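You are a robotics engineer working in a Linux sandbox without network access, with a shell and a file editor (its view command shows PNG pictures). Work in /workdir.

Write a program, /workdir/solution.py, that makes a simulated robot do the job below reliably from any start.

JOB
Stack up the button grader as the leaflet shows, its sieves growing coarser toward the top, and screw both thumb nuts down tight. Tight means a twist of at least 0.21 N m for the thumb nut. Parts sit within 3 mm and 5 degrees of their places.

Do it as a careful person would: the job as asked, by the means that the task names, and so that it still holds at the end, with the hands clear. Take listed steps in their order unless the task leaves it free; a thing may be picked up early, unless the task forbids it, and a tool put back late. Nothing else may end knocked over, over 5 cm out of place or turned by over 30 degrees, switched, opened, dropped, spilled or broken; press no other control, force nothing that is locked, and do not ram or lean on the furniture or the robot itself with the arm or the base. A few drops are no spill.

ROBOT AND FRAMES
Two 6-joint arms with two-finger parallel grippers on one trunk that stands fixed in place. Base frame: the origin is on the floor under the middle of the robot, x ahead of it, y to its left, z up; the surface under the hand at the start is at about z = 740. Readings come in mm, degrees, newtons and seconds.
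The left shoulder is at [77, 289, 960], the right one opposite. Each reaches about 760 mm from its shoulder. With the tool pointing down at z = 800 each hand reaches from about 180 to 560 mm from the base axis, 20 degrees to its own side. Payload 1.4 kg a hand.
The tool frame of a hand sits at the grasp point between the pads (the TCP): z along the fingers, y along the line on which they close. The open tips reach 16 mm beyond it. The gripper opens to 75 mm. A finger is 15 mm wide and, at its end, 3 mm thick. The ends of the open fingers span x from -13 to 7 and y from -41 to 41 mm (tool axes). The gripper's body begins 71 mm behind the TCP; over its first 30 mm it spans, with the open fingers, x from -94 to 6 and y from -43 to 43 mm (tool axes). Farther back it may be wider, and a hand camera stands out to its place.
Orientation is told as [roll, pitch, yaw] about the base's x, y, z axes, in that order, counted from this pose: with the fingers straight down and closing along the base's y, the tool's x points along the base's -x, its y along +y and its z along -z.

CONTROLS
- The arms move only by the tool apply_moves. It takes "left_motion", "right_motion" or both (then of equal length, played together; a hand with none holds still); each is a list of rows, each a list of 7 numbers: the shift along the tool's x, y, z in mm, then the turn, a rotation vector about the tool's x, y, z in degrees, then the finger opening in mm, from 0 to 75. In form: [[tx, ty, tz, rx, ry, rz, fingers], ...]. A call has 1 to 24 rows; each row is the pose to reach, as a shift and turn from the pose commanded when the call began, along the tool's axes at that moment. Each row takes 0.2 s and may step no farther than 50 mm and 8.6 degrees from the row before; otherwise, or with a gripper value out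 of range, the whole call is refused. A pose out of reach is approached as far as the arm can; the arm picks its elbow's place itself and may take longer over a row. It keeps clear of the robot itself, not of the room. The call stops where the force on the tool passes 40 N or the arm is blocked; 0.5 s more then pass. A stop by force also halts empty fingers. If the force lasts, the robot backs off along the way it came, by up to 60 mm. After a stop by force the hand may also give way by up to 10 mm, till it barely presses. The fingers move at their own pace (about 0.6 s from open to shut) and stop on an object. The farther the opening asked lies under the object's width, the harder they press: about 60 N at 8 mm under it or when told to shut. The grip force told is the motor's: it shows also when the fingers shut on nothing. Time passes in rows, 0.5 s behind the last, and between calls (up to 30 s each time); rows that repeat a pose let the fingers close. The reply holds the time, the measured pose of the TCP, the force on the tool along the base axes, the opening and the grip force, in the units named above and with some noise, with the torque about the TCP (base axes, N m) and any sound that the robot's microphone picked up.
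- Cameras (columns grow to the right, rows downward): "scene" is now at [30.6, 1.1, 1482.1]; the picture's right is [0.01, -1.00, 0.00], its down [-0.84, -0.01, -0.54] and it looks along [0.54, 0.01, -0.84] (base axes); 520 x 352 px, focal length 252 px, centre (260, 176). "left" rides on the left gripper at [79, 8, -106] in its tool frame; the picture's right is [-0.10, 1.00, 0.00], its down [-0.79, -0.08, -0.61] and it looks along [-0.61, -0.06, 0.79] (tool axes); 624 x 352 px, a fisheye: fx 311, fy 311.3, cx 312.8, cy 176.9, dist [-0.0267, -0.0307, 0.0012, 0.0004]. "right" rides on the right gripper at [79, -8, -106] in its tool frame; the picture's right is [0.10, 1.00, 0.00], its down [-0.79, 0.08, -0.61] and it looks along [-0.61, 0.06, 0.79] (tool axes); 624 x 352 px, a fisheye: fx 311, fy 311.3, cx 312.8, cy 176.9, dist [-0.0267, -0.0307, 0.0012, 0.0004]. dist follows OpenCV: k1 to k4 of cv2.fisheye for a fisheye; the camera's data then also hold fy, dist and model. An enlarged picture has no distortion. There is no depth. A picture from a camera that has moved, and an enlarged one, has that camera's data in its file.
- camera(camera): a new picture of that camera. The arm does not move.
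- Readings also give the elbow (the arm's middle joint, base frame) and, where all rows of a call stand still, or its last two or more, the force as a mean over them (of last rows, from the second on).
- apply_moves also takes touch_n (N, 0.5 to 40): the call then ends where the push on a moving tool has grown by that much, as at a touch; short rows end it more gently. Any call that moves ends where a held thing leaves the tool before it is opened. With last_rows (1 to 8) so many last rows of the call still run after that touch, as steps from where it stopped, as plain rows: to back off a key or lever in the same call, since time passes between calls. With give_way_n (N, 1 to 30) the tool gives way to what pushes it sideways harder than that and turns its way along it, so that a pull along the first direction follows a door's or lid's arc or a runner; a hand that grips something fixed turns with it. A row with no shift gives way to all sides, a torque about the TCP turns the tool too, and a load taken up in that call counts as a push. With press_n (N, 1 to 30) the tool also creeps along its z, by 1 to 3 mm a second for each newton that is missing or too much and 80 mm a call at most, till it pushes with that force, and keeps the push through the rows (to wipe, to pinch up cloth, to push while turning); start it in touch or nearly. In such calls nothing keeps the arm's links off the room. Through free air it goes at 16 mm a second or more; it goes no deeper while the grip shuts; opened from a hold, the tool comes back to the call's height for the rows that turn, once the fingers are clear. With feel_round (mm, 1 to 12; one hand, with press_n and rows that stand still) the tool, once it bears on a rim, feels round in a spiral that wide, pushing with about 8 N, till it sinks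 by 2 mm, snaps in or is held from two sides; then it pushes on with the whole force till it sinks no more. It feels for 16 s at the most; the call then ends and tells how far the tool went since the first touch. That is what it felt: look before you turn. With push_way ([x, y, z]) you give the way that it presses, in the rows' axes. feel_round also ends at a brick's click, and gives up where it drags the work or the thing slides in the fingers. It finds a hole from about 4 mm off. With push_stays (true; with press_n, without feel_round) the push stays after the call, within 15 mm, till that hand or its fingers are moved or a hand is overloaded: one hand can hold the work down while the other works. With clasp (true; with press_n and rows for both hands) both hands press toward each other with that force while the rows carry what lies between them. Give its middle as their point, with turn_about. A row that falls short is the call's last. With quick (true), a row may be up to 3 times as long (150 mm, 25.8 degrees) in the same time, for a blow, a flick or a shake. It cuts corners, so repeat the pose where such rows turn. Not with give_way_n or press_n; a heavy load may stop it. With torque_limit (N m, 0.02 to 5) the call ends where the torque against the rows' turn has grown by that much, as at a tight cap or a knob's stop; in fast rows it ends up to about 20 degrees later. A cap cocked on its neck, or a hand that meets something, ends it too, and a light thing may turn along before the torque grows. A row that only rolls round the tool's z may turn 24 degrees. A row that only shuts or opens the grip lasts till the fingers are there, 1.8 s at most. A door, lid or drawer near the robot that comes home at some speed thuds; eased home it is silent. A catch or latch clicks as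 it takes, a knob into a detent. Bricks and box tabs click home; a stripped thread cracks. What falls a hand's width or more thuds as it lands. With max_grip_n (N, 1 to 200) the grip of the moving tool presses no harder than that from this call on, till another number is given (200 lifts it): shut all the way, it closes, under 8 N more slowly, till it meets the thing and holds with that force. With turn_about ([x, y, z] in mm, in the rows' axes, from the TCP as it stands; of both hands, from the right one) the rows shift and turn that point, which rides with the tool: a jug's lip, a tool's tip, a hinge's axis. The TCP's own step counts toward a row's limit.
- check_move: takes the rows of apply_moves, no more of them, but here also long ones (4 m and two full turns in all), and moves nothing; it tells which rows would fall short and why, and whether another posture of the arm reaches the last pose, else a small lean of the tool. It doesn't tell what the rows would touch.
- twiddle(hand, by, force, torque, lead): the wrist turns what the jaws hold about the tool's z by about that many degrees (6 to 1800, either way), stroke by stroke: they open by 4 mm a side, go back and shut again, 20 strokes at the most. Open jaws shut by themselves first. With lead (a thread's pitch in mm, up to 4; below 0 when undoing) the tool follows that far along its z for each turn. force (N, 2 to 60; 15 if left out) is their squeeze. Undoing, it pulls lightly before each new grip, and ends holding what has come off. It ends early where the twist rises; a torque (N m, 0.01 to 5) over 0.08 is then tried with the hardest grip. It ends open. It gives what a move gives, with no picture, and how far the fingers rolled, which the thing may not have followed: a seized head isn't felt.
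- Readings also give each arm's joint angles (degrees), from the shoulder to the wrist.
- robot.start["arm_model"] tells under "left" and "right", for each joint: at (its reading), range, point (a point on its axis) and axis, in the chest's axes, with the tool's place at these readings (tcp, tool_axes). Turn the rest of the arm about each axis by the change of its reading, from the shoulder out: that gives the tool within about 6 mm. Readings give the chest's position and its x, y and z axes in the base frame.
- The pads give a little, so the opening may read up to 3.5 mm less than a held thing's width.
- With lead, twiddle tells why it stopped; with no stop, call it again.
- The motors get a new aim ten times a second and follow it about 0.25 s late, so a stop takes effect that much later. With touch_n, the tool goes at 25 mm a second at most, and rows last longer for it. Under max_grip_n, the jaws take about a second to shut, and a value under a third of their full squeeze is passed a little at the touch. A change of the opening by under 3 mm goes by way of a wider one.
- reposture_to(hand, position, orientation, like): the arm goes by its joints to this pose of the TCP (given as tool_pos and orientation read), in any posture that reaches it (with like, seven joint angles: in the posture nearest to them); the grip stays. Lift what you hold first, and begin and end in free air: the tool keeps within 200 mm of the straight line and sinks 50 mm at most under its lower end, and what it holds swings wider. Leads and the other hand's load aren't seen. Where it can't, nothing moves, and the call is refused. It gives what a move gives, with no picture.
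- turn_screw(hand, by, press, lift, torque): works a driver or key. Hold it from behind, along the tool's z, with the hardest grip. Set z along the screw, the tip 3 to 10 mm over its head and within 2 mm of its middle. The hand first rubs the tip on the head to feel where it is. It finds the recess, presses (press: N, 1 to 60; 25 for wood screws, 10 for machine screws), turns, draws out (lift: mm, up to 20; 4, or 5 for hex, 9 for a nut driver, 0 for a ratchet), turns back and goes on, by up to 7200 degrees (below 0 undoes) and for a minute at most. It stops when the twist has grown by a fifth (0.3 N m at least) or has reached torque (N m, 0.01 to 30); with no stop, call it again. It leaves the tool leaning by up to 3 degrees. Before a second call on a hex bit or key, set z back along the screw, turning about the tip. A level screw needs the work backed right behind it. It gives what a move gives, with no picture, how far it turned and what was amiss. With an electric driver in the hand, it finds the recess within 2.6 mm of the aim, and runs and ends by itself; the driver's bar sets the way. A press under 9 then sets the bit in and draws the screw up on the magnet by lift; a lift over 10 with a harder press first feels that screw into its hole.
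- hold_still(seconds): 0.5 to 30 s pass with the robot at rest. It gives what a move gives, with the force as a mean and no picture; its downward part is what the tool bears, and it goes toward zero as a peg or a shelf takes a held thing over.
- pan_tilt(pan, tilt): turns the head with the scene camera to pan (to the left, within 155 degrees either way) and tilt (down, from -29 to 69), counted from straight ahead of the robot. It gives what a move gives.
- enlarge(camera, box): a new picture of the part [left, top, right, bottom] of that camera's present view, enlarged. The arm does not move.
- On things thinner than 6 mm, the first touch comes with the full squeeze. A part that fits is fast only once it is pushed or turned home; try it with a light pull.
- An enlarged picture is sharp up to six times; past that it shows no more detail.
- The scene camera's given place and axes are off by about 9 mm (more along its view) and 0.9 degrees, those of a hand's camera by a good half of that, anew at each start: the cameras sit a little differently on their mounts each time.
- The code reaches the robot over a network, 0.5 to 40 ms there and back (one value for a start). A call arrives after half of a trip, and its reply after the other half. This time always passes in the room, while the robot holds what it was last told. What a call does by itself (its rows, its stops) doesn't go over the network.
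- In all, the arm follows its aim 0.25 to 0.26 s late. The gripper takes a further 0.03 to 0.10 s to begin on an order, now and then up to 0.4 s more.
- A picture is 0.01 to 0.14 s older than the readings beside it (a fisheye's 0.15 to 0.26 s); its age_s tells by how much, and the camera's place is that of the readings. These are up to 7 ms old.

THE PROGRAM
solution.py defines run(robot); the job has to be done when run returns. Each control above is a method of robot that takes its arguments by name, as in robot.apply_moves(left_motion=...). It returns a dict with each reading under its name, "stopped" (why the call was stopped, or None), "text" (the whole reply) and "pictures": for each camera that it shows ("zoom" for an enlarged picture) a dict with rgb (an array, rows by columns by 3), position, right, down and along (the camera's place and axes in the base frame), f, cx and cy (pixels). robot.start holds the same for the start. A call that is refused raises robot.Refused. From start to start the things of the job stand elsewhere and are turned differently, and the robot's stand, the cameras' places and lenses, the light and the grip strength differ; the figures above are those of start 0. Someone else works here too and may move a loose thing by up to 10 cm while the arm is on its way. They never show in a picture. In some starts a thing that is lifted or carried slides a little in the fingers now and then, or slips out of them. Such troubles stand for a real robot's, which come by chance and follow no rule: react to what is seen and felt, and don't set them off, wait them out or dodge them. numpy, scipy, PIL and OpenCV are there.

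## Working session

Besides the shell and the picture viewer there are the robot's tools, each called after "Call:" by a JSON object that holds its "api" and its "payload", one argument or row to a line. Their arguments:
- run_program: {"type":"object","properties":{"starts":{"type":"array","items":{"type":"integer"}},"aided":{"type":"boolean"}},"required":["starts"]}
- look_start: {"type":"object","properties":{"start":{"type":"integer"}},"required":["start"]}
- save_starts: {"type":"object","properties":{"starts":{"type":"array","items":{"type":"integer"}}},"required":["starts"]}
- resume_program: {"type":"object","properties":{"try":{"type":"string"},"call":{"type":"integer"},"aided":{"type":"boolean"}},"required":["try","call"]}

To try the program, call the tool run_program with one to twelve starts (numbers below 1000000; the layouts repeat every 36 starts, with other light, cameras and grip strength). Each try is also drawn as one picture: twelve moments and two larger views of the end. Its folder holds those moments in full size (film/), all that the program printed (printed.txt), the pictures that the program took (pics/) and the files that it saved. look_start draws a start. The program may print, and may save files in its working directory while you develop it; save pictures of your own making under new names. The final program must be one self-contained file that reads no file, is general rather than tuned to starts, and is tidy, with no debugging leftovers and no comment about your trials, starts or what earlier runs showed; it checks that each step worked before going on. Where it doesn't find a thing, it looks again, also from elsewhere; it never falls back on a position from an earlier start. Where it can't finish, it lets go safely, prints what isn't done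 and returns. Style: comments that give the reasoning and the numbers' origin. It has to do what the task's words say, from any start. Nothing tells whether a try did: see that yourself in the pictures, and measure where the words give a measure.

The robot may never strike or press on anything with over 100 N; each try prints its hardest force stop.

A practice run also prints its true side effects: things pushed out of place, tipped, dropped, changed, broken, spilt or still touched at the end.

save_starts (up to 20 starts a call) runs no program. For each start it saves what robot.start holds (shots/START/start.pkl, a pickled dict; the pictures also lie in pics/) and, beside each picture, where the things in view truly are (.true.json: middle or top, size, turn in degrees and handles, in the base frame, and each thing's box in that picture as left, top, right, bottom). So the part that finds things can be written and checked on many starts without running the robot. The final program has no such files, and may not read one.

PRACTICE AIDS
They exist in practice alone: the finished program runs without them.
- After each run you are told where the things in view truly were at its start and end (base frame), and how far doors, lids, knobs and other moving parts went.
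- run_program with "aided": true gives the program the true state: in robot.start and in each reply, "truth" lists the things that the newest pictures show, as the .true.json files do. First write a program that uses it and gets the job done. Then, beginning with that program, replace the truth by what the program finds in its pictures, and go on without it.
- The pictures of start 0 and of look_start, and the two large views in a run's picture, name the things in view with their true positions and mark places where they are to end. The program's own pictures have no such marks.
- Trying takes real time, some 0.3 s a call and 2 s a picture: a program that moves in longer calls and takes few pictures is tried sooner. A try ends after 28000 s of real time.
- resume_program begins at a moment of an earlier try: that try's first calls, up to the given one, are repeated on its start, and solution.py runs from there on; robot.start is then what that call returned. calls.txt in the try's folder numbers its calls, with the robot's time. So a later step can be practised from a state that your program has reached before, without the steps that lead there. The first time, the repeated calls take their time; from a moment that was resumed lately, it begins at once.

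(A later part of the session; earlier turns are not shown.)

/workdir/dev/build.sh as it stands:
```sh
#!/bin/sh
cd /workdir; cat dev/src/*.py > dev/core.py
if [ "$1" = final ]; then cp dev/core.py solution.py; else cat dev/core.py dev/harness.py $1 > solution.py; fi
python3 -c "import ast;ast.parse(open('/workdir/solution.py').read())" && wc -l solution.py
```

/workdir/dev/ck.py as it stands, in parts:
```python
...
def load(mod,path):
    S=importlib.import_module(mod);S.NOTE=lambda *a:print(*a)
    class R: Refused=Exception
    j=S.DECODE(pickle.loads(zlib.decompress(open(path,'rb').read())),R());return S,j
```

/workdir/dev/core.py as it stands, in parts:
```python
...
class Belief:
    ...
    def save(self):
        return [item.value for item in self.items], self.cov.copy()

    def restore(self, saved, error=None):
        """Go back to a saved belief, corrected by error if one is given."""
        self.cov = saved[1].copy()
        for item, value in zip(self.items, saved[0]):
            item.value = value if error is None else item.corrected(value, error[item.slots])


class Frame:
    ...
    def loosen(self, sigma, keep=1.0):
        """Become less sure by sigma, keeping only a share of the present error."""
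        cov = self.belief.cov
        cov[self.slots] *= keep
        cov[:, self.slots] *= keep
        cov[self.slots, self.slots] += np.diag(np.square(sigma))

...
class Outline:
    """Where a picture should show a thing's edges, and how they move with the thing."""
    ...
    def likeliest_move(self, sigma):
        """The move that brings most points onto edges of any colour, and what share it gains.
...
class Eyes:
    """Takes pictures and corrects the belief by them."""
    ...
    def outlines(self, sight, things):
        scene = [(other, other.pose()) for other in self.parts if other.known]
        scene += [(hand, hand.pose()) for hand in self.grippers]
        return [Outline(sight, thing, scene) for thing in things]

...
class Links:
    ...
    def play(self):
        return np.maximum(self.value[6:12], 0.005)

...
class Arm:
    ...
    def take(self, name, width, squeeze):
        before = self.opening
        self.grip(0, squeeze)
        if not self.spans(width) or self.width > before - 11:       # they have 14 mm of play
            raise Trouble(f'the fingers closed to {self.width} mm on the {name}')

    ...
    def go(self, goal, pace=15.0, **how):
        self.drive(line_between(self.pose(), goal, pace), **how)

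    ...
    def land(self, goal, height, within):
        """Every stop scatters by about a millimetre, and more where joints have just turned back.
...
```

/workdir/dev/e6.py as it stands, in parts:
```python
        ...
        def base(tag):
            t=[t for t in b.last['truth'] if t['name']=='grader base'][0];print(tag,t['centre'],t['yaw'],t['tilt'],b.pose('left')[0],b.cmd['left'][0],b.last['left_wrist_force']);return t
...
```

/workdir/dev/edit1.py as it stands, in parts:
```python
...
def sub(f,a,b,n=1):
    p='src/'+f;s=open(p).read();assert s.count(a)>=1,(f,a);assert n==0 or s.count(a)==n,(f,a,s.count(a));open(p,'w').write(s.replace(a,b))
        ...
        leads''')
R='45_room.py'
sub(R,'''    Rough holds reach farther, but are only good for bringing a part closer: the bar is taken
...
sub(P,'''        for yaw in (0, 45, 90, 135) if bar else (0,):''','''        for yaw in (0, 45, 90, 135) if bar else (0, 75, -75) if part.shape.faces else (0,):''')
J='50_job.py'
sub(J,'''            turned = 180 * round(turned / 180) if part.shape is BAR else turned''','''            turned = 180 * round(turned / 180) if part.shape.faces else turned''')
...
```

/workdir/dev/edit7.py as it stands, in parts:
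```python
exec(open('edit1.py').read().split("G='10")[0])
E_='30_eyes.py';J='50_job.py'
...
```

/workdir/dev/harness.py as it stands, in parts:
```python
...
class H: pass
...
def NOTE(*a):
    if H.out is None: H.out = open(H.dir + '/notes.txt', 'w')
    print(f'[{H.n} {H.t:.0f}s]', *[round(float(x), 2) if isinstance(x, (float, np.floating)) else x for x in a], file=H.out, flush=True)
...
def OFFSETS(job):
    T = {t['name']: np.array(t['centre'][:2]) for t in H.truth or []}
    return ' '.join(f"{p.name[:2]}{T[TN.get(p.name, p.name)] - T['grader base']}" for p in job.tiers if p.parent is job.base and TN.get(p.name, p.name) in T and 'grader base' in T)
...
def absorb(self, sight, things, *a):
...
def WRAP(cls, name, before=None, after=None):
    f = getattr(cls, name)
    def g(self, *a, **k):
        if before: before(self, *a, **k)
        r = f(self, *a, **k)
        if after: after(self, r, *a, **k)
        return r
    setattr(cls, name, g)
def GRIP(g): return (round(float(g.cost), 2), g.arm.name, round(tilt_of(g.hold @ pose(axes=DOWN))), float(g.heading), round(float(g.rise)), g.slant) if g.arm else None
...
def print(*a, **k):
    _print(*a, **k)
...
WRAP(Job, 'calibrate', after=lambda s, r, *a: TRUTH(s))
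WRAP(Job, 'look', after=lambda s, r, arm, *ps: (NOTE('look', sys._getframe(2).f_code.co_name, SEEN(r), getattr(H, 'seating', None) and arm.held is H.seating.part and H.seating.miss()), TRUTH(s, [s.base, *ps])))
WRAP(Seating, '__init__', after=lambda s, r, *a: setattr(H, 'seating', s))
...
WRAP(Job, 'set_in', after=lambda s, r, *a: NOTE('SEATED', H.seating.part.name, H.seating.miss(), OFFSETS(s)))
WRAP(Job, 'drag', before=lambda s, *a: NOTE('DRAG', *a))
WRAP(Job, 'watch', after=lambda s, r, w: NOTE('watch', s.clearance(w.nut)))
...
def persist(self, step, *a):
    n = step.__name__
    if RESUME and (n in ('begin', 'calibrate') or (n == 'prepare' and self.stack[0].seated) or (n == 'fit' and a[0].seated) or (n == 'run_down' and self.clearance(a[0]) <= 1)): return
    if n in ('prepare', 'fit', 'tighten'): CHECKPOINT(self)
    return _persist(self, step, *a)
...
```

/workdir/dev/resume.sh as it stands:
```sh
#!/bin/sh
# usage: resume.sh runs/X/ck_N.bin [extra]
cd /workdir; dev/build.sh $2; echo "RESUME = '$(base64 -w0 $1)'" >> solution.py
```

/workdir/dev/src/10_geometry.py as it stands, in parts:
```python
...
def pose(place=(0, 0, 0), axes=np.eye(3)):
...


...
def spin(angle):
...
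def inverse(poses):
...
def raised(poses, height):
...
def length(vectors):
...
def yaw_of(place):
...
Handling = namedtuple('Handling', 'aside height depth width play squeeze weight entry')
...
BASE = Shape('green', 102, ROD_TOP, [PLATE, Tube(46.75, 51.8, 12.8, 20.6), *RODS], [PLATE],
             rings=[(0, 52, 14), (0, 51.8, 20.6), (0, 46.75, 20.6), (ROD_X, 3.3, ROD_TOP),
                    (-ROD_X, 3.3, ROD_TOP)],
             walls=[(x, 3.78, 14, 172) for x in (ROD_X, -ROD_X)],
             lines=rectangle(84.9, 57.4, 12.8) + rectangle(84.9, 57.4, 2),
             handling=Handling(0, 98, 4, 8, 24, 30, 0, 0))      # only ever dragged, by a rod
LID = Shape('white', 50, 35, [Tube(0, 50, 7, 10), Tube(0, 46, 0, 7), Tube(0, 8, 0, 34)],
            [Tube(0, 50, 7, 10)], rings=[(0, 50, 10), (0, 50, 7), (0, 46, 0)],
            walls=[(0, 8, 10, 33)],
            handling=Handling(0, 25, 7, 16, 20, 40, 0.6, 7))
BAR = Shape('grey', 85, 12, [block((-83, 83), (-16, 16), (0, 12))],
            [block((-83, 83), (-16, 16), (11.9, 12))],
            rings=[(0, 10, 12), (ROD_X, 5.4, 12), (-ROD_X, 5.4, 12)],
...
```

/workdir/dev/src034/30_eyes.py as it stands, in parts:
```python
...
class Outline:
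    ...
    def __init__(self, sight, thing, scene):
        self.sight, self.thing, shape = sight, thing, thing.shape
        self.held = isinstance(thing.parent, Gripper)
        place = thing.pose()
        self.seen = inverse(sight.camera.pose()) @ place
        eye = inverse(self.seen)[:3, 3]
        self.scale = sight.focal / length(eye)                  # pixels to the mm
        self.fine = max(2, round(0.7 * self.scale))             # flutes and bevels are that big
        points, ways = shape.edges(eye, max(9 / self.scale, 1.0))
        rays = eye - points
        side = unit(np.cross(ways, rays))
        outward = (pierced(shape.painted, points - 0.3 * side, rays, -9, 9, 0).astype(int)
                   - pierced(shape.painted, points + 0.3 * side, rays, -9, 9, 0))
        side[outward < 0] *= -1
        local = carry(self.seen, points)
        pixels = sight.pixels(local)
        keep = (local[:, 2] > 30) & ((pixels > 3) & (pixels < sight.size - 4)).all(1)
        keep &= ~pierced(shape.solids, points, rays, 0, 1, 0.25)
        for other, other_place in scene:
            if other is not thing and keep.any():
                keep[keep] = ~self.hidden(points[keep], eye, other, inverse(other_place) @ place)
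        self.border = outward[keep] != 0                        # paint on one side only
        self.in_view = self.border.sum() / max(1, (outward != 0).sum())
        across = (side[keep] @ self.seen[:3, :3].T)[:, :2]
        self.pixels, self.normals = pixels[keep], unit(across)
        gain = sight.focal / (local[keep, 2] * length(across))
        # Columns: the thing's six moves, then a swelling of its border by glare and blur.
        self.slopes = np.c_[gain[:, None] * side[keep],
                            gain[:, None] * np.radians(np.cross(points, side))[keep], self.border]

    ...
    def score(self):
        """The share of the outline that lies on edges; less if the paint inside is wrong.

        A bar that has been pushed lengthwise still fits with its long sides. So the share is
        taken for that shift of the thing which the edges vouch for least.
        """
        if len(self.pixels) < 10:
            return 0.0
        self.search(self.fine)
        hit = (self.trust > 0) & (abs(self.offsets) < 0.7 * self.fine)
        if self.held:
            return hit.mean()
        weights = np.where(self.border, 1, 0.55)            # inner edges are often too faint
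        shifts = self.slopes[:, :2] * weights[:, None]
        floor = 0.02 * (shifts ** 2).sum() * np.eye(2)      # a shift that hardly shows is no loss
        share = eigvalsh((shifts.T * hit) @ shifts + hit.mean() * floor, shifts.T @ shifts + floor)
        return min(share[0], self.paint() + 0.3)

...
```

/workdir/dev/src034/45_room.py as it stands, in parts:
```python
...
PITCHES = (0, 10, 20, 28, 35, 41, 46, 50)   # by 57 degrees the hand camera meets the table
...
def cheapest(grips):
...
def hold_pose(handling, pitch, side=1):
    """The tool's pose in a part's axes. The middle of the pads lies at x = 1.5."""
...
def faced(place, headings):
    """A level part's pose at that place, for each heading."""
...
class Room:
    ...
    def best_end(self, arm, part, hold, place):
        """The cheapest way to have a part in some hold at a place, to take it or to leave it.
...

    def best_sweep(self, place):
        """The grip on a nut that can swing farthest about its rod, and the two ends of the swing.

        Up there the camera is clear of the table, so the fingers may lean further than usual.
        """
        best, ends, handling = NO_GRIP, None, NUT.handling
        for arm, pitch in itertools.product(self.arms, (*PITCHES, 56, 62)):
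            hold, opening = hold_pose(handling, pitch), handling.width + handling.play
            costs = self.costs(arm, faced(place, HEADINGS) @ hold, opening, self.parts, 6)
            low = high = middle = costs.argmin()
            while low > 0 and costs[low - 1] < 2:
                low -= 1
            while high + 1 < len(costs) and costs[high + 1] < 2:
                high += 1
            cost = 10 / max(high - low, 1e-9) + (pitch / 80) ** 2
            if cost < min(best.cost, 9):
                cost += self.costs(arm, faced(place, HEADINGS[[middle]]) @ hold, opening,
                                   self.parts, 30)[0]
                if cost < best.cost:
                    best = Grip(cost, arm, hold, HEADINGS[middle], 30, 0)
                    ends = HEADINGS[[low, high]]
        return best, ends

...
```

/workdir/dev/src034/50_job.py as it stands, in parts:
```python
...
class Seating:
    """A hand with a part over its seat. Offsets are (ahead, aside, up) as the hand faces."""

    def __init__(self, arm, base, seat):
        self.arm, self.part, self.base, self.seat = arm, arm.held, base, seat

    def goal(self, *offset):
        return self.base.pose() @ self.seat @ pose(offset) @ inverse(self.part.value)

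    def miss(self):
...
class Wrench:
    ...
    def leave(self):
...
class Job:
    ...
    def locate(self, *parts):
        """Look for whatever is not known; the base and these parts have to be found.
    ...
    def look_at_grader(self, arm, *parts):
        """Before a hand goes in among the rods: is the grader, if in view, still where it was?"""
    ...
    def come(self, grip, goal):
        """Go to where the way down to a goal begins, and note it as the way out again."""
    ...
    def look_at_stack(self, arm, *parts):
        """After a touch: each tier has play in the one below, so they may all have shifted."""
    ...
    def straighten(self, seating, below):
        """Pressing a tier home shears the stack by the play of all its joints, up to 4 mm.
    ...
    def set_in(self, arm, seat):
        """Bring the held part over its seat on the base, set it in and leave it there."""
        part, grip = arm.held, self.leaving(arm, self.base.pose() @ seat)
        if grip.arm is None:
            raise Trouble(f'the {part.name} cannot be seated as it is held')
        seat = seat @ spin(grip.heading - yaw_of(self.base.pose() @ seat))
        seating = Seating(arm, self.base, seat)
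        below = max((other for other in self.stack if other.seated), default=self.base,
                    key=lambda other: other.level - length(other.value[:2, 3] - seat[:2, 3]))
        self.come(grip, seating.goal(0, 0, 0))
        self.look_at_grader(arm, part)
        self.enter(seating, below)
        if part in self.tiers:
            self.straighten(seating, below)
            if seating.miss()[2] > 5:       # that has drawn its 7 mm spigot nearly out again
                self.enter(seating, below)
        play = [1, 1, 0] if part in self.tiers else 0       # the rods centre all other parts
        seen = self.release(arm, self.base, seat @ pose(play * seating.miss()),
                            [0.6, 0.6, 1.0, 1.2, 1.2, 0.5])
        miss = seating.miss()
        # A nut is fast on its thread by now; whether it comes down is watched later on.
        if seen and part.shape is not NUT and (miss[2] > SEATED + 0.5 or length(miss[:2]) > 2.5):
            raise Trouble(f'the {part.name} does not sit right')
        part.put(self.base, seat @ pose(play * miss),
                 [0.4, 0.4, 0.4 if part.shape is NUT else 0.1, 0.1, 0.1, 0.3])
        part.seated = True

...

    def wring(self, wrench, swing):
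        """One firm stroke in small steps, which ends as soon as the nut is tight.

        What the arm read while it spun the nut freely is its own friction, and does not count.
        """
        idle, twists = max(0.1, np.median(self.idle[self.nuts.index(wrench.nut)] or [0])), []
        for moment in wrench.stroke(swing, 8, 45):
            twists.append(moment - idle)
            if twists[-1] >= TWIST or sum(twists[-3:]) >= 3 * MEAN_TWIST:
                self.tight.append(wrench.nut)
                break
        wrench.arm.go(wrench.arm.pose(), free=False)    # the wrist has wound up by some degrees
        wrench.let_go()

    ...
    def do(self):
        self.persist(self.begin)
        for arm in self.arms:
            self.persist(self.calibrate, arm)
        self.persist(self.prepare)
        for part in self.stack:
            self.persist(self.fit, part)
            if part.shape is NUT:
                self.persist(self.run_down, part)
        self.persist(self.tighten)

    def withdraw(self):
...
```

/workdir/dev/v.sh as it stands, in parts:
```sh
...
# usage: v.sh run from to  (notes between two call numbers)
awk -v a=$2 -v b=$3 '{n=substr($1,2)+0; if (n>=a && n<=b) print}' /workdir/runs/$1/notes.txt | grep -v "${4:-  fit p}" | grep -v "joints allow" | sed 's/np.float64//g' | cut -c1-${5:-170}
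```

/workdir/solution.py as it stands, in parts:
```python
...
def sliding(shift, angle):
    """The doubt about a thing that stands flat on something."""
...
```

```bash
cd /workdir/dev; export OMP_NUM_THREADS=1 OPENBLAS_NUM_THREADS=1; cat > t_rods.py <<'E'
# replay; at each rods-only follow of the base, compare the two scores, for the true and for false places
import sys,pickle,os,importlib,numpy as np
run=sys.argv[1];S=importlib.import_module('sol'+run[:3]);d='/workdir/runs/'+run;upto=int(sys.argv[2])
class Done(BaseException): pass
class Fake:
    class Refused(Exception): pass
    def __init__(s,d): s.start,s.log=pickle.load(open(d+'/log.pkl','rb'));s.i=0
    def __getattr__(s,name):
        def f(**k):
            if s.i>=upto or s.log[s.i][0]!=name: print('replay ends at',s.i,name); os._exit(0)
            r=s.log[s.i][2];s.i+=1
            if isinstance(r,str): raise s.Refused(r)
            return r
        return f
S.H.dir='/tmp/rp'+run;os.makedirs(S.H.dir,exist_ok=True);S.Eyes.absorb=S._absorb;S.CHECKPOINT=lambda j:0;S._print=lambda *a,**k:0
_f=S.Eyes.follow;_sc=S.Outline.score;rng=np.random.default_rng(1)
def best(self,sight,line,sigma,plain):
    part,saved,fits=line.thing,self.belief.save(),[]
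    for size in (1,.5,2):
        move,gain=line.likeliest_move(size*sigma);part.loosen(sigma/20+abs(move)*(gain>.1))
        sc=self.absorb(sight,[part],move)[part]
        l=self.outlines(sight,[part])[0];l.held=True
        fits.append((sc,_sc(l)));self.belief.restore(saved)
    return np.max(fits,0).round(2)
def follow(self,sight,line,sigma):
    b=line.thing
    if b is self.base and line.border.sum()<10 and not S.H.job.stack[0].seated:
        t=best(self,sight,line,sigma,0);v=b.value;F=[]
        for k in range(8):
            a=rng.uniform(0,6.3);r=rng.uniform(15,90);b.value=S.pose([r*np.cos(a),r*np.sin(a),0])@v
            l=self.outlines(sight,[b])[0]
            if len(l.pixels)>=30 and l.border.sum()<10: F.append(best(self,sight,l,sigma,0))
            b.value=v
        print(run,S.H.n,sys._getframe(2).f_code.co_name,sys._getframe(4).f_code.co_name,len(line.pixels),'true',t,'false eig',[float(f[0]) for f in F],'false plain',[float(f[1]) for f in F],flush=True)
    return _f(self,sight,line,sigma)
S.Eyes.follow=follow
S.run(Fake(d))
E
(timeout 550 python3 t_rods.py 034_start157 150 > /tmp/r1.txt 2>&1; timeout 200 python3 t_rods.py 034_start150 130 >> /tmp/r1.txt 2>&1) & (timeout 400 python3 t_rods.py 033_start117 190 > /tmp/r2.txt 2>&1;  timeout 170 python3 t_rods.py 034_start153 130 >> /tmp/r2.txt 2>&1); wait; cut -c1-220 /tmp/r1.txt /tmp/r2.txt
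```

```text
034_start157 80 look look_at_grader 38 true [0.59 0.89] false eig [0.28, 0.44, 0.58, 0.4] false plain [0.43, 0.48, 0.63, 0.45]
034_start157 95 look look_at_grader 57 true [0.67 0.89] false eig [0.25, 0.29, 0.6, 0.62] false plain [0.26, 0.33, 0.65, 0.67]
034_start153 110 look look_at_grader 59 true [0.88 0.95] false eig [0.58, 0.63, 0.23, 0.53] false plain [0.62, 0.92, 0.27, 0.56]
```

```bash
cd /workdir/dev; sed -n '/def outlines/,/def absorb/p;/def fits_near/,/^def box_about/p' src/30_eyes.py; sed -n 1,60p src/10_geometry.py
```

```text
    def outlines(self, sight, things):
        scene = [(other, other.pose()) for other in self.parts if other.known]
        scene += [(hand, hand.pose()) for hand in self.grippers]
        return [Outline(sight, thing, scene) for thing in things]

    def doubt(self, sight, outlines):
        """How the belief's errors move each thing before the camera, and the covariance of that.

        To it comes what no belief explains: shapes true to a tenth of a millimetre, borders that
        swell or shrink by some tenths of a pixel, and so a doubt in the distance that size tells.
        """
        camera, links, noises = sight.camera.jacobian(), [], []
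        for line in outlines:
            links += [line.thing.jacobian() - transfer(line.seen) @ camera, 0 * camera[:1]]
            depth = np.r_[inverse(line.seen)[:3, 3] * SIZE_DOUBT / line.thing.shape.radius, 0, 0, 0]
            noises += [np.diag(loose(0.08, 0.1) ** 2) + np.outer(depth, depth),
                       0.4 ** 2 + (0.12 * line.scale) ** 2]
        link = np.vstack(links)
        return link, link @ self.belief.cov @ link.T + block_diag(*noises)

    def absorb(self, sight, things, guess=None):
    def fits_near(self, part, place, sight):
        """Fits of a part near a place on the table, in every way that it may lie there."""
        saved, upright = self.belief.save(), part.shape.upright
        for shape in [upright, *(FALLEN[upright] if part.maybe_fallen else [])]:
            fallen, part.shape = shape is not upright, shape
            for yaw in range(0, 360, 30) if fallen and shape.faces else [0]:
                part.put(None, place @ spin(yaw), sliding(6, 12 if fallen else 6))
                score = self.absorb(sight, [part])[part]
                if upright in FALLEN:
                    # So small an outline fits clutter by chance, so its paint must stand out too.
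                    # The mean of both shares is over 0.65 for true fits, under 0.55 for false ones.
                    score = (score + self.outlines(sight, [part])[0].relief()) / 2 - 0.08
                if upright is LID:      # from above, its own edges are fainter than the pan's
                    score = min(score + 0.1, self.outlines(sight, [part])[0].knob())
                yield Fit(score - 0.02 * fallen, shape, self.belief.save())
                self.belief.restore(saved)
        part.shape = upright

    def settle(self, part, views):
        """Try places in turn, each with its picture, till one fits firmly; keep the best fit."""
        best = None
        for place, sight in views:
            fit = max(self.fits_near(part, place, sight), key=lambda fit: fit.score)
            # The likelier places come first, so a later one has to be clearly better.
            if fit.score >= (best.score + 0.15 if best else GOOD_FIT):
                best = fit
                if fit.score >= FIRM_FIT:
                    break
        part.known = best is not None
        if best:
            part.shape, part.dismissed = best.shape, False
            self.belief.restore(best.belief)

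    def dismiss(self, part):
        """Forget where a part is, and from now on trust less in what seems to lie there."""
        part.known, part.dismissed = False, True
        self.credit[footprint(part) < 10] /= 2

    def find(self, part, sights):
        """Try the likely places of a part and its last one, each in a close picture."""
        last, places = part.pose(), list(self.candidates(part, sights))
        if last[2, 3]:          # it has been seen before
            part.maybe_fallen = part.shape.upright in FALLEN
            places += [] if part.dismissed else [levelled(last)]
        # The base's two rods must not be taken for each other.
        places = [place @ spin(180 * (place[:3, 0] @ last[:3, 0] < 0)) for place in places]
        corners = box_about(part.shape, 25)
        self.settle(part, ((place, self.shoot(sights[0].camera, carry(place, corners)))
                           for place in places))


def box_about(shape, margin):
"""Stack up the button grader as its leaflet shows and screw both thumb nuts down tight.

The parts fit within about a millimetre, while the arms' readings are off by ten times that
and their joints are soft and sticky. So the program rests on three things:

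* one Kalman filter over the places of all parts and the errors of arms and cameras, fed by
  fitting the parts' outlines to the pictures (Belief, Eyes);
* a servo that leads each joint's command by that joint's friction (Arm);
* a planner that picks hand, grip and way for each part from a clearance model (Room).

Lengths are in mm, angles in degrees, forces in N. Poses are 4 x 4 matrices.
"""
import itertools
import math
from collections import namedtuple
from contextlib import contextmanager, suppress

import cv2
import numpy as np
from scipy.linalg import block_diag, eigvalsh
from scipy.spatial import ConvexHull
from scipy.spatial.transform import Rotation

TABLE = 740.0                     # height of the table top, from the task
DOWN = np.diag([-1.0, 1.0, -1.0])  # the tool's axes at roll = pitch = yaw = 0, from the task


class Trouble(Exception):
    """A step did not work; the text says what was seen or felt."""


class OutOfReach(Trouble):
    """An arm cannot take a pose."""


# ---------------------------------------------------------------------------------- geometry

def pose(place=(0, 0, 0), axes=np.eye(3)):
    result = np.eye(4)
    result[:3, :3], result[:3, 3] = axes, place
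    return result


def turn(vector):
    return cv2.Rodrigues(np.radians(np.asarray(vector, float)))[0]


def spin(angle):
    return pose(axes=turn([0, 0, angle]))


def nudge(step):
    """The pose for a shift and a rotation vector, six numbers in all."""
    return pose(step[:3], turn(step[3:]))


def inverse(poses):
    return np.linalg.inv(poses)
```

```bash
cd /workdir/dev; cat > edit8.py <<'E'
exec(open('edit1.py').read().split("G='10")[0])
sub('10_geometry.py', """            handling=Handling(0, 25, 7, 16, 20, 40, 0.6, 7))
""", """            handling=Handling(0, 25, 7, 16, 20, 40, 0.6, 7))
KNOB = LID.handling._replace(height=31, depth=11)       # what shows of it above the bar
""")
sub('30_eyes.py', """        self.in_view = self.border.sum() / max(1, (outward != 0).sum())
""", """        self.in_view = self.border.sum() / max(1, (outward != 0).sum())
        self.bare_rods = (shape is BASE and self.border.sum() < 10
                          and all(other.parent is not thing for other, _ in scene))
""")
sub('30_eyes.py', """        if self.held:
            return hit.mean()
""", """        if self.held or self.bare_rods:                     # only their plain edges are fitted
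            return hit.mean()
""")
sub('45_room.py', """    def best_sweep(self, place):
""", """    def best_pinch(self, lid):
        \"\"\"The best grip on the lid's knob between the nuts; an upright hand sees the most.\"\"\"
        grips = [((pitch / 45) ** 2, self.best_end(arm, lid, hold_pose(KNOB, pitch), lid.pose()))
                 for arm, pitch in itertools.product(self.arms, PITCHES)]
        return cheapest(grip._replace(cost=grip.cost + cost) for cost, grip in grips)

    def best_sweep(self, place):
""")
sub('50_job.py', """    def __init__(self, arm, base, seat):
        self.arm, self.part, self.base, self.seat = arm, arm.held, base, seat

    def goal(self, *offset):
        return self.base.pose() @ self.seat @ pose(offset) @ inverse(self.part.value)
""", """    def __init__(self, arm, part, base, seat):
        self.arm, self.part, self.base, self.seat = arm, part, base, seat

    def goal(self, *offset):
        hold = inverse(self.part.pose()) @ self.arm.pose()
        return self.base.pose() @ self.seat @ pose(offset) @ hold
""")
sub('50_job.py', "seating = Seating(arm, self.base, seat)", "seating = Seating(arm, part, self.base, seat)")
sub('50_job.py', """    def wring(self, wrench, swing):
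""", """    def true_up(self):
        \"\"\"The work on the nuts jogs the tiers, which may leave the stack leaning in its play.

        While the bar is still loose, the lid can be drawn back by its knob, and the sieves follow.
        \"\"\"
        self.locate()
        below, lid = self.tiers[-2:]
        grip = self.room.best_pinch(lid)
        if grip.arm is None:
            return print('No hand can reach the knob to set the stack upright.')
        arm, seat = grip.arm, pose([0, 0, lid.level]) @ spin(yaw_of(lid.value))
        seating = Seating(arm, lid, self.base, seat)

        def grasp(height=0):
            return raised(faced(lid.pose(), [grip.heading])[0] @ grip.hold, height)

        arm.opening = KNOB.width + KNOB.play
        self.come(grip, grasp())
        self.look_at_grader(arm)
        for height in (45, 24):
            arm.go(grasp(height))
            self.look_at_stack(arm, lid, below)
        if length(seating.miss()[:2]) > 1.4:    # the sieve below may be off by its play on top
            arm.land(grasp(), 20, 2.0)
            arm.take('knob', KNOB.width, KNOB.squeeze)
            self.look_at_stack(arm, lid, below)
            self.straighten(seating, below)
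            arm.go(arm.pose(), free=False)
            arm.grip(KNOB.width + KNOB.play)
        arm.leave()

    def wring(self, wrench, swing):
""")
sub('50_job.py', """        self.persist(self.tighten)
""", """        self.persist(self.true_up)
        self.persist(self.tighten)
""")
E
python3 edit8.py; python3 - <<'E'
import re
p='/workdir/dev/harness.py';s=open(p).read()
s=s.replace("getattr(H, 'seating', None) and arm.held is H.seating.part and H.seating.miss())","getattr(H, 'seating', None) and (arm.held is H.seating.part or H.seating.part in ps) and H.seating.miss())")
s=s.replace("if n in ('prepare', 'fit', 'tighten')","if n in ('prepare', 'fit', 'tighten', 'true_up')")
s=s.replace("WRAP(Job, 'drag',","""def LEAN(job):
    T = {t['name']: np.array(t['centre'][:2]) for t in H.truth or []}
    return ' '.join(f"{p.name[:2]}{(p.pose()[:2, 3] - job.base.pose()[:2, 3]).round(1)}" for p in job.tiers[3:]) + ' true ' + OFFSETS(job)
WRAP(Room, 'best_pinch', after=lambda s, r, p: NOTE('PINCH', GRIP(r)))
WRAP(Job, 'look_at_stack', after=lambda s, r, *a: s.nuts[1].seated and NOTE('LEAN', LEAN(s)))
WRAP(Job, 'true_up', after=lambda s, r: NOTE('TRUED', LEAN(s)))
WRAP(Job, 'drag',""")
open(p,'w').write(s)
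E
./build.sh; grep CHECKPOINT ../runs/034_start148/notes.txt | tail -3;  grep CHECKPOINT ../runs/033_start160/notes.txt | tail -2; grep CHECKPOINT ../runs/034_start157/notes.txt | tail -2; cat > x_true.py <<'E'
def _do(self):
    self.persist(self.true_up)
    self.persist(self.tighten)
Job.do = _do
E
```

```text
2521 solution.py
[384 606s] CHECKPOINT 384
[536 875s] CHECKPOINT 536
[690 1131s] CHECKPOINT 690
[518 823s] CHECKPOINT 518
[675 1069s] CHECKPOINT 675
[640 1045s] CHECKPOINT 640
[806 1309s] CHECKPOINT 806
```

```bash
cd /workdir; dev/resume.sh runs/034_start148/ck_690.bin dev/x_true.py
```

```text
2525 solution.py
```

Call:
{"api": "resume_program", "payload": {
  "try": "034_start148",
  "call": 690,
  "aided": true
}}

```text
start 148: the program ran to its end; ended at 1470 s after 221 calls; force stops 0; side effects: none; picture: runs/035_start148/film.png
truly, at the start (base frame, mm): grader base middle [575.0, 3.0, 828.0], turned 76.0 degrees; catch pan middle [348.0, -226.0, 755.0], turned -178.0 degrees; pink sieve middle [642.0, 210.0, 755.0], turned -98.0 degrees; teal sieve middle [472.0, -181.0, 755.0], turned -92.0 degrees; orange sieve middle [335.0, 216.0, 755.0], turned 30.0 degrees; purple sieve middle [626.0, -202.0, 755.0], turned 52.0 degrees; grader lid middle [475.0, 205.0, 757.0], turned -6.0 degrees; clamp bar middle [386.0, 46.0, 746.0], turned -81.0 degrees; collar middle [300.0, -90.0, 745.0], turned -26.0 degrees; collar middle [466.0, -58.0, 745.0], turned 144.0 degrees; thumb nut middle [355.0, -75.0, 750.0], turned 26.0 degrees; thumb nut middle [299.0, 79.0, 750.0], turned 53.0 degrees; teal box left front ear middle [354.0, -321.0, 741.0], turned to -0.0 degrees (shut 90.0, open 0.0); teal box left side middle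 [443.0, -321.0, 741.0], turned to 0.0 degrees (shut 90.0, open 0.0); teal box left back ear middle [529.0, -321.0, 741.0], turned to 0.0 degrees (shut 90.0, open 0.0); teal box wall top middle [331.0, -450.0, 741.0], turned to -0.0 degrees (shut 90.0, open 0.0)
truly, at the end (base frame, mm): grader base middle [575.0, 3.0, 828.0], turned 75.0 degrees; catch pan middle [575.0, 2.0, 770.0], turned -114.0 degrees; pink sieve middle [575.0, 3.0, 794.0], turned -153.0 degrees; teal sieve middle [576.0, 3.0, 818.0], turned -66.0 degrees; orange sieve middle [577.0, 3.0, 842.0], turned 7.0 degrees; purple sieve middle [576.0, 3.0, 866.0], turned 93.0 degrees; grader lid middle [575.0, 3.0, 892.0], turned -13.0 degrees; clamp bar middle [575.0, 2.0, 891.0], turned -104.0 degrees; collar middle [592.0, 67.0, 902.0], turned 0.0 degrees; collar middle [559.0, -62.0, 902.0], turned 154.0 degrees; thumb nut middle [592.0, 68.0, 918.0], turned -141.0 degrees; thumb nut middle [558.0, -62.0, 917.0], turned 138.0 degrees; teal box inner wall middle [305.0, -450.0, 741.0], turned to -0.0 degrees (shut 90.0, open 0.0); teal box wall top middle [331.0, -450.0, 741.0], turned to -0.0 degrees (shut 90.0, open 0.0); teal box front wall middle [356.0, -450.0, 741.0], turned to -0.0 degrees (shut 90.0, open 0.0); blue t-shirt middle [399.0, 460.0, 762.0], its own corners (two of the hem, then the upper outer ends) [[373.0, 476.0, 741.0], [416.0, 428.0, 776.0], [413.0, 380.0, 773.0], [363.0, 561.0, 746.0]], the middle of its top edge [502.0, 398.0, 744.0], 25% lying open
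truly, parts that move: teal box left front ear turns from 90 (shut) to 0 (open) degrees: -0 at the start, -0 to -0 on the way, -0 at the end; teal box left side turns from 90 (shut) to 0 (open) degrees: 0 at the start, 0 to 0 on the way, 0 at the end; teal box left back ear turns from 90 (shut) to 0 (open) degrees: 0 at the start, 0 to 0 on the way, 0 at the end; teal box wall top turns from 90 (shut) to 0 (open) degrees: -0 at the start, -0 to -0 on the way, -0 at the end; teal box inner wall turns from 90 (shut) to 0 (open) degrees: -0 at the start, -0 to -0 on the way, -0 at the end; teal box front wall turns from 90 (shut) to 0 (open) degrees: -0 at the start, -0 to -0 on the way, -0 at the end; teal box right front ear turns from 90 (shut) to 0 (open) degrees: -0 at the start, -0 to -0 on the way, -0 at the end; teal box back wall turns from 90 (shut) to 0 (open) degrees: -0 at the start, -0 to -0 on the way, -0 at the end
The grader is stacked up and tight.
```

```bash
cd /workdir; grep -v "fit p\|  err\|  turn\|joints" runs/035_start148/notes.txt | sed 's/np.float64//g' | cut -c1-200 | head -40; diff -rq dev/src dev/src034
```

```text
[690 0s] PINCH (1.08, 'left', 41, -24.0, 65, array([ 0., -0., -0.]))
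[693 1136s] look look_at_grader base purp lid clam coll coll thum thum False
[696 1138s] look look_at_stack base purp lid clam coll coll thum thum [1.27 1.24 0.03]
[696 1138s] LEAN or[ 0.1 -0.1] pu[1.8 1.2] li[1.9 0.4] true ca[ 0. -1.] pi[0. 0.] te[1. 0.] or[2. 0.] pu[3. 1.] li[2. 0.]
[699 1142s] look look_at_stack base oran purp lid clam coll coll thum thum [1.02 1.2  0.02]
[699 1142s] LEAN or[1.8 0.6] pu[2.1 1. ] li[1.7 0.5] true ca[ 0. -1.] pi[0. 0.] te[1. 0.] or[2. 0.] pu[3. 1.] li[2. 0.]
[700 1145s]     landed [-1.34 -0.28  0.18 -0.15  0.19 -0.12]
[701 1147s] gripped knob 14.8 32.4
[703 1148s] look look_at_stack base pink teal oran purp lid clam coll coll thum thum [0.98 1.85 0.02]
[703 1148s] LEAN or[1.6 0.6] pu[1.9 1.1] li[2.  1.1] true ca[ 0. -1.] pi[0. 0.] te[1. 0.] or[2. 0.] pu[3. 1.] li[2. 1.]
[706 1150s] look look_at_stack base teal oran purp lid clam coll coll thum thum [0.78 1.57 0.02]
[706 1150s] LEAN or[1.9 0.6] pu[2.3 1. ] li[1.7 0.9] true ca[ 0. -1.] pi[0. 0.] te[1. 0.] or[2. 0.] pu[2. 1.] li[1. 1.]
[709 1153s] look look_at_stack base pink teal oran purp lid clam coll coll thum thum [0.56 0.81 0.02]
[709 1153s] LEAN or[2.  0.8] pu[1.8 0.7] li[1.2 0.3] true ca[ 0. -1.] pi[0. 0.] te[1. 0.] or[2. 0.] pu[1. 0.] li[0. 0.]
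[712 1158s] TRUED or[2.  0.8] pu[1.8 0.7] li[1.2 0.3] true ca[ 0. -1.] pi[0. 0.] te[1. 0.] or[2. 0.] pu[1. 0.] li[0. 0.]
[712 1158s] CHECKPOINT 712
[712 1158s] SWEEP (0.94, 'right', 35, 24.0, 30, 0) [-32.  80.]
[719 1178s] look look_at_grader base teal oran lid clam! coll coll thum thum False
[722 1183s] look watch clam coll thum False
[722 1183s] watch 0.89
[724 1187s] gripped thumb nut 30.4 41.6
[740 1202s] TWIST False 0.1 0.5
[742 1206s] SWEEP (1.2, 'left', 50, -24.0, 30, 0) [-80.  24.]
[749 1226s] look look_at_grader oran! purp lid clam! coll coll thum thum False
[752 1230s] look watch clam! coll thum False
[752 1230s] watch 0.87
[754 1234s] gripped thumb nut 31.0 43.7
[769 1248s] TWIST False 0.11 0.51
[771 1252s] SWEEP (0.94, 'right', 35, 24.0, 30, 0) [-32.  80.]
[778 1272s] look look_at_grader base teal lid clam coll coll thum thum False
[781 1276s] look watch clam coll coll! thum False
[781 1276s] watch 0.57
[783 1280s] gripped thumb nut 31.0 41.2
[799 1296s] TWIST False 0.1 0.18
[801 1300s] SWEEP (1.14, 'left', 50, -24.0, 30, 0) [-80.  32.]
[808 1319s] look look_at_grader oran purp lid clam! coll coll thum thum False
[811 1324s] look watch clam! coll! thum False
[811 1324s] watch 0.48
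[813 1329s] gripped thumb nut 31.2 41.1
[829 1344s] TWIST False 0.11 0.09
Files dev/src/10_geometry.py and dev/src034/10_geometry.py differ
Files dev/src/30_eyes.py and dev/src034/30_eyes.py differ
Files dev/src/45_room.py and dev/src034/45_room.py differ
Files dev/src/50_job.py and dev/src034/50_job.py differ
```

```bash
cd /workdir/dev; cat > edit9.py <<'E'
exec(open('edit1.py').read().split("G='10")[0])
sub('50_job.py', "        below, lid = self.tiers[-2:]\n", "        below, lid, bar = self.stack[4:7]\n")
sub('50_job.py', """            self.straighten(seating, below)
            arm.go(arm.pose(), free=False)
""", """            self.straighten(seating, below)
            bar.loosen(sliding(0.5, 0.3))       # it has come along as far as its holes let it
            arm.go(arm.pose(), free=False)
""")
E
python3 edit9.py; ./build.sh; awk 'length>100' src/*.py; sed -i 's/if length(seating.miss()\[:2\]) > 1.4: /if length(seating.miss()[:2]) > 0.0: /' ../solution.py; grep -c "miss()\[:2\]) > 0.0" ../solution.py; cp ../solution.py sol036.py; rm -rf src036; cp -r src src036
```

```text
2522 solution.py
1
```

Call:
{"api": "run_program", "payload": {
  "starts": [189,193,186,191,184,196,180,181,183,187,194,198],
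  "aided": true
}}

```text
start 189: the program ran to its end; ended at 1701 s after 1058 calls; force stops 0; side effects: none; picture: runs/036_start189/film.png
truly, at the start (base frame, mm): grader base middle [637.0, 93.0, 828.0], turned -178.0 degrees; catch pan middle [322.0, -164.0, 755.0], turned 11.0 degrees; pink sieve middle [666.0, 254.0, 755.0], turned -98.0 degrees; teal sieve middle [510.0, -149.0, 755.0], turned -89.0 degrees; orange sieve middle [373.0, 276.0, 755.0], turned -94.0 degrees; purple sieve middle [683.0, -162.0, 755.0], turned 93.0 degrees; grader lid middle [520.0, 239.0, 757.0], turned -81.0 degrees; clamp bar middle [468.0, 82.0, 746.0], turned -109.0 degrees; collar middle [461.0, -66.0, 745.0], turned -17.0 degrees; collar middle [370.0, -31.0, 745.0], turned 75.0 degrees; thumb nut middle [346.0, 152.0, 750.0], turned 7.0 degrees; thumb nut middle [315.0, 41.0, 750.0], turned -123.0 degrees; teal box inner wall middle [355.0, -400.0, 741.0], turned to -0.0 degrees (shut 90.0, open 0.0); teal box wall top middle [381.0, -400.0, 741.0], turned to -0.0 degrees (shut 90.0, open 0.0); teal box front wall middle [407.0, -400.0, 741.0], turned to -0.0 degrees (shut 90.0, open 0.0); teal box right front ear middle [404.0, -529.0, 741.0], turned to -0.0 degrees (shut 90.0, open 0.0)
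truly, at the end (base frame, mm): grader base middle [615.0, 104.0, 828.0], turned -169.0 degrees; catch pan middle [616.0, 103.0, 770.0], turned 60.0 degrees; pink sieve middle [615.0, 103.0, 794.0], turned -113.0 degrees; teal sieve middle [615.0, 104.0, 818.0], turned -87.0 degrees; orange sieve middle [615.0, 104.0, 842.0], turned -107.0 degrees; purple sieve middle [615.0, 104.0, 866.0], turned 36.0 degrees; grader lid middle [615.0, 104.0, 892.0], turned -81.0 degrees; clamp bar middle [614.0, 104.0, 891.0], turned 11.0 degrees; collar middle [549.0, 91.0, 902.0], turned -5.0 degrees; collar middle [680.0, 116.0, 902.0], turned 103.0 degrees; thumb nut middle [549.0, 91.0, 917.0], turned 126.0 degrees; thumb nut middle [681.0, 116.0, 918.0], turned 50.0 degrees; teal box inner wall middle [355.0, -400.0, 741.0], turned to -0.0 degrees (shut 90.0, open 0.0); teal box wall top middle [381.0, -400.0, 741.0], turned to -0.0 degrees (shut 90.0, open 0.0); teal box right front ear middle [404.0, -529.0, 741.0], turned to -0.0 degrees (shut 90.0, open 0.0); teal box front wall middle [407.0, -400.0, 741.0], turned to -0.0 degrees (shut 90.0, open 0.0)
truly, parts that move: teal box inner wall turns from 90 (shut) to 0 (open) degrees: -0 at the start, -0 to -0 on the way, -0 at the end; teal box wall top turns from 90 (shut) to 0 (open) degrees: -0 at the start, -0 to -0 on the way, -0 at the end; teal box front wall turns from 90 (shut) to 0 (open) degrees: -0 at the start, -0 to -0 on the way, -0 at the end; teal box right front ear turns from 90 (shut) to 0 (open) degrees: -0 at the start, -0 to -0 on the way, -0 at the end; teal box left front ear turns from 90 (shut) to 0 (open) degrees: -0 at the start, -0 to -0 on the way, -0 at the end; teal box left side turns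 from 90 (shut) to 0 (open) degrees: 0 at the start, 0 to 0 on the way, 0 at the end; teal box left back ear turns from 90 (shut) to 0 (open) degrees: 0 at the start, 0 to 0 on the way, 0 at the end; teal box left lid wing turns from 90 (shut) to 0 (open) degrees: 0 at the start, 0 to 0 on the way, 0 at the end
Mishap: a pose is out of the right arm's reach.
Mishap: a pose is out of the left arm's reach.
Mishap: the thumb nut cannot be seated as it is held.
Mishap: the left arm stopped: stopped in row 7 (left hand): the held thing left the tool; the commanded pose is now the measured one.
The grader is stacked up and tight.

start 193: the program ran to its end; ended at 1644 s after 1044 calls; force stops 0; side effects: none; picture: runs/036_start193/film.png
truly, at the start (base frame, mm): grader base middle [636.0, 7.0, 828.0], turned 57.0 degrees; catch pan middle [367.0, -206.0, 755.0], turned -90.0 degrees; pink sieve middle [688.0, 219.0, 755.0], turned -103.0 degrees; teal sieve middle [520.0, -160.0, 755.0], turned -90.0 degrees; orange sieve middle [371.0, 179.0, 755.0], turned -88.0 degrees; purple sieve middle [655.0, -192.0, 755.0], turned 116.0 degrees; grader lid middle [512.0, 204.0, 757.0], turned -96.0 degrees; clamp bar middle [463.0, 44.0, 746.0], turned -90.0 degrees; collar middle [346.0, 51.0, 745.0], turned 2.0 degrees; collar middle [322.0, -73.0, 745.0], turned -94.0 degrees; thumb nut middle [398.0, 88.0, 750.0], turned 103.0 degrees; thumb nut middle [383.0, -67.0, 750.0], turned -57.0 degrees; teal box left front ear middle [404.0, -321.0, 741.0], turned to -0.0 degrees (shut 90.0, open 0.0); teal box left side middle [493.0, -321.0, 741.0], turned to 0.0 degrees (shut 90.0, open 0.0); teal box left back ear middle [579.0, -321.0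, 741.0], turned to 0.0 degrees (shut 90.0, open 0.0); teal box inner wall middle [355.0, -450.0, 741.0], turned to -0.0 degrees (shut 90.0, open 0.0)
truly, at the end (base frame, mm): grader base middle [616.0, -3.0, 828.0], turned 44.0 degrees; catch pan middle [616.0, -3.0, 770.0], turned -46.0 degrees; pink sieve middle [617.0, -3.0, 794.0], turned -118.0 degrees; teal sieve middle [616.0, -2.0, 818.0], turned -64.0 degrees; orange sieve middle [617.0, -2.0, 842.0], turned -75.0 degrees; purple sieve middle [617.0, -2.0, 866.0], turned 132.0 degrees; grader lid middle [616.0, -2.0, 892.0], turned -119.0 degrees; clamp bar middle [616.0, -4.0, 891.0], turned -135.0 degrees; collar middle [569.0, -51.0, 902.0], turned -24.0 degrees; collar middle [664.0, 43.0, 902.0], turned -63.0 degrees; thumb nut middle [568.0, -50.0, 917.0], turned 180.0 degrees; thumb nut middle [664.0, 43.0, 917.0], turned 121.0 degrees; teal box inner wall middle [355.0, -450.0, 741.0], turned to -0.0 degrees (shut 90.0, open 0.0); teal box wall top middle [381.0, -450.0, 741.0], turned to -0.0 degrees (shut 90.0, open 0.0); teal box front wall middle [407.0, -450.0, 741.0], turned to -0.0 degrees (shut 90.0, open 0.0); blue t-shirt middle [449.0, 461.0, 762.0], its own corners (two of the hem, then the upper outer ends) [[422.0, 476.0, 741.0], [466.0, 428.0, 776.0], [463.0, 380.0, 773.0], [413.0, 561.0, 746.0]], the middle of its top edge [552.0, 398.0, 744.0], 25% lying open
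truly, parts that move: teal box left front ear turns from 90 (shut) to 0 (open) degrees: -0 at the start, -0 to -0 on the way, -0 at the end; teal box left side turns from 90 (shut) to 0 (open) degrees: 0 at the start, 0 to 0 on the way, 0 at the end; teal box left back ear turns from 90 (shut) to 0 (open) degrees: 0 at the start, 0 to 0 on the way, 0 at the end; teal box inner wall turns from 90 (shut) to 0 (open) degrees: -0 at the start, -0 to -0 on the way, -0 at the end; teal box wall top turns from 90 (shut) to 0 (open) degrees: -0 at the start, -0 to -0 on the way, -0 at the end; teal box front wall turns from 90 (shut) to 0 (open) degrees: -0 at the start, -0 to -0 on the way, -0 at the end; teal box right front ear turns from 90 (shut) to 0 (open) degrees: -0 at the start, -0 to -0 on the way, -0 at the end; teal box left lid wing turns from 90 (shut) to 0 (open) degrees: 0 at the start, 0 to 0 on the way, 0 at the end
Mishap: the right arm stopped: stopped in row 7 (right hand): the held thing left the tool; the commanded pose is now the measured one.
The grader is stacked up and tight.

start 186: the program ran to its end; ended at 1430 s after 884 calls; force stops 0; side effects: none; picture: runs/036_start186/film.png
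truly, at the start (base frame, mm): grader base middle [551.0, 104.0, 828.0], turned -94.0 degrees; catch pan middle [389.0, -118.0, 755.0], turned -89.0 degrees; pink sieve middle [678.0, 277.0, 755.0], turned -8.0 degrees; teal sieve middle [525.0, -72.0, 755.0], turned -92.0 degrees; orange sieve middle [389.0, 269.0, 755.0], turned -128.0 degrees; purple sieve middle [673.0, -113.0, 755.0], turned -140.0 degrees; grader lid middle [555.0, 281.0, 757.0], turned -92.0 degrees; clamp bar middle [427.0, 85.0, 746.0], turned -99.0 degrees; collar middle [503.0, -173.0, 745.0], turned 56.0 degrees; collar middle [359.0, 44.0, 745.0], turned -176.0 degrees; thumb nut middle [349.0, 138.0, 750.0], turned -89.0 degrees; thumb nut middle [670.0, 113.0, 750.0], turned 53.0 degrees; teal box inner wall middle [355.0, -400.0, 741.0], turned to -0.0 degrees (shut 90.0, open 0.0); teal box wall top middle [381.0, -400.0, 741.0], turned to -0.0 degrees (shut 90.0, open 0.0); teal box front wall middle [406.0, -400.0, 741.0], turned to -0.0 degrees (shut 90.0, open 0.0); teal box right front ear middle [404.0, -529.0, 741.0], turned to -0.0 degrees (shut 90.0, open 0.0)
truly, at the end (base frame, mm): grader base middle [535.0, 95.0, 828.0], turned -107.0 degrees; catch pan middle [535.0, 95.0, 770.0], turned -115.0 degrees; pink sieve middle [535.0, 95.0, 794.0], turned -60.0 degrees; teal sieve middle [535.0, 95.0, 818.0], turned -102.0 degrees; orange sieve middle [534.0, 96.0, 842.0], turned -175.0 degrees; purple sieve middle [534.0, 96.0, 866.0], turned -118.0 degrees; grader lid middle [534.0, 96.0, 892.0], turned -109.0 degrees; clamp bar middle [535.0, 96.0, 891.0], turned -107.0 degrees; collar middle [515.0, 32.0, 902.0], turned 75.0 degrees; collar middle [555.0, 160.0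, 902.0], turned -146.0 degrees; thumb nut middle [515.0, 31.0, 918.0], turned 76.0 degrees; thumb nut middle [555.0, 159.0, 917.0], turned 174.0 degrees; teal box inner wall middle [355.0, -400.0, 741.0], turned to -0.0 degrees (shut 90.0, open 0.0); teal box wall top middle [381.0, -400.0, 741.0], turned to -0.0 degrees (shut 90.0, open 0.0); teal box right front ear middle [404.0, -529.0, 741.0], turned to -0.0 degrees (shut 90.0, open 0.0); teal box front wall middle [406.0, -400.0, 741.0], turned to -0.0 degrees (shut 90.0, open 0.0)
truly, parts that move: teal box inner wall turns from 90 (shut) to 0 (open) degrees: -0 at the start, -0 to -0 on the way, -0 at the end; teal box wall top turns from 90 (shut) to 0 (open) degrees: -0 at the start, -0 to -0 on the way, -0 at the end; teal box front wall turns from 90 (shut) to 0 (open) degrees: -0 at the start, -0 to -0 on the way, -0 at the end; teal box right front ear turns from 90 (shut) to 0 (open) degrees: -0 at the start, -0 to -0 on the way, -0 at the end; teal box left front ear turns from 90 (shut) to 0 (open) degrees: -0 at the start, -0 to -0 on the way, -0 at the end; teal box left side turns from 90 (shut) to 0 (open) degrees: 0 at the start, 0 to 0 on the way, 0 at the end; teal box left back ear turns from 90 (shut) to 0 (open) degrees: 0 at the start, 0 to 0 on the way, 0 at the end; teal box left lid wing turns from 90 (shut) to 0 (open) degrees: 0 at the start, 0 to 0 on the way, 0 at the end
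The grader is stacked up and tight.

start 191: the program ran to its end; ended at 1520 s after 992 calls; force stops 0; side effects: none; picture: runs/036_start191/film.png
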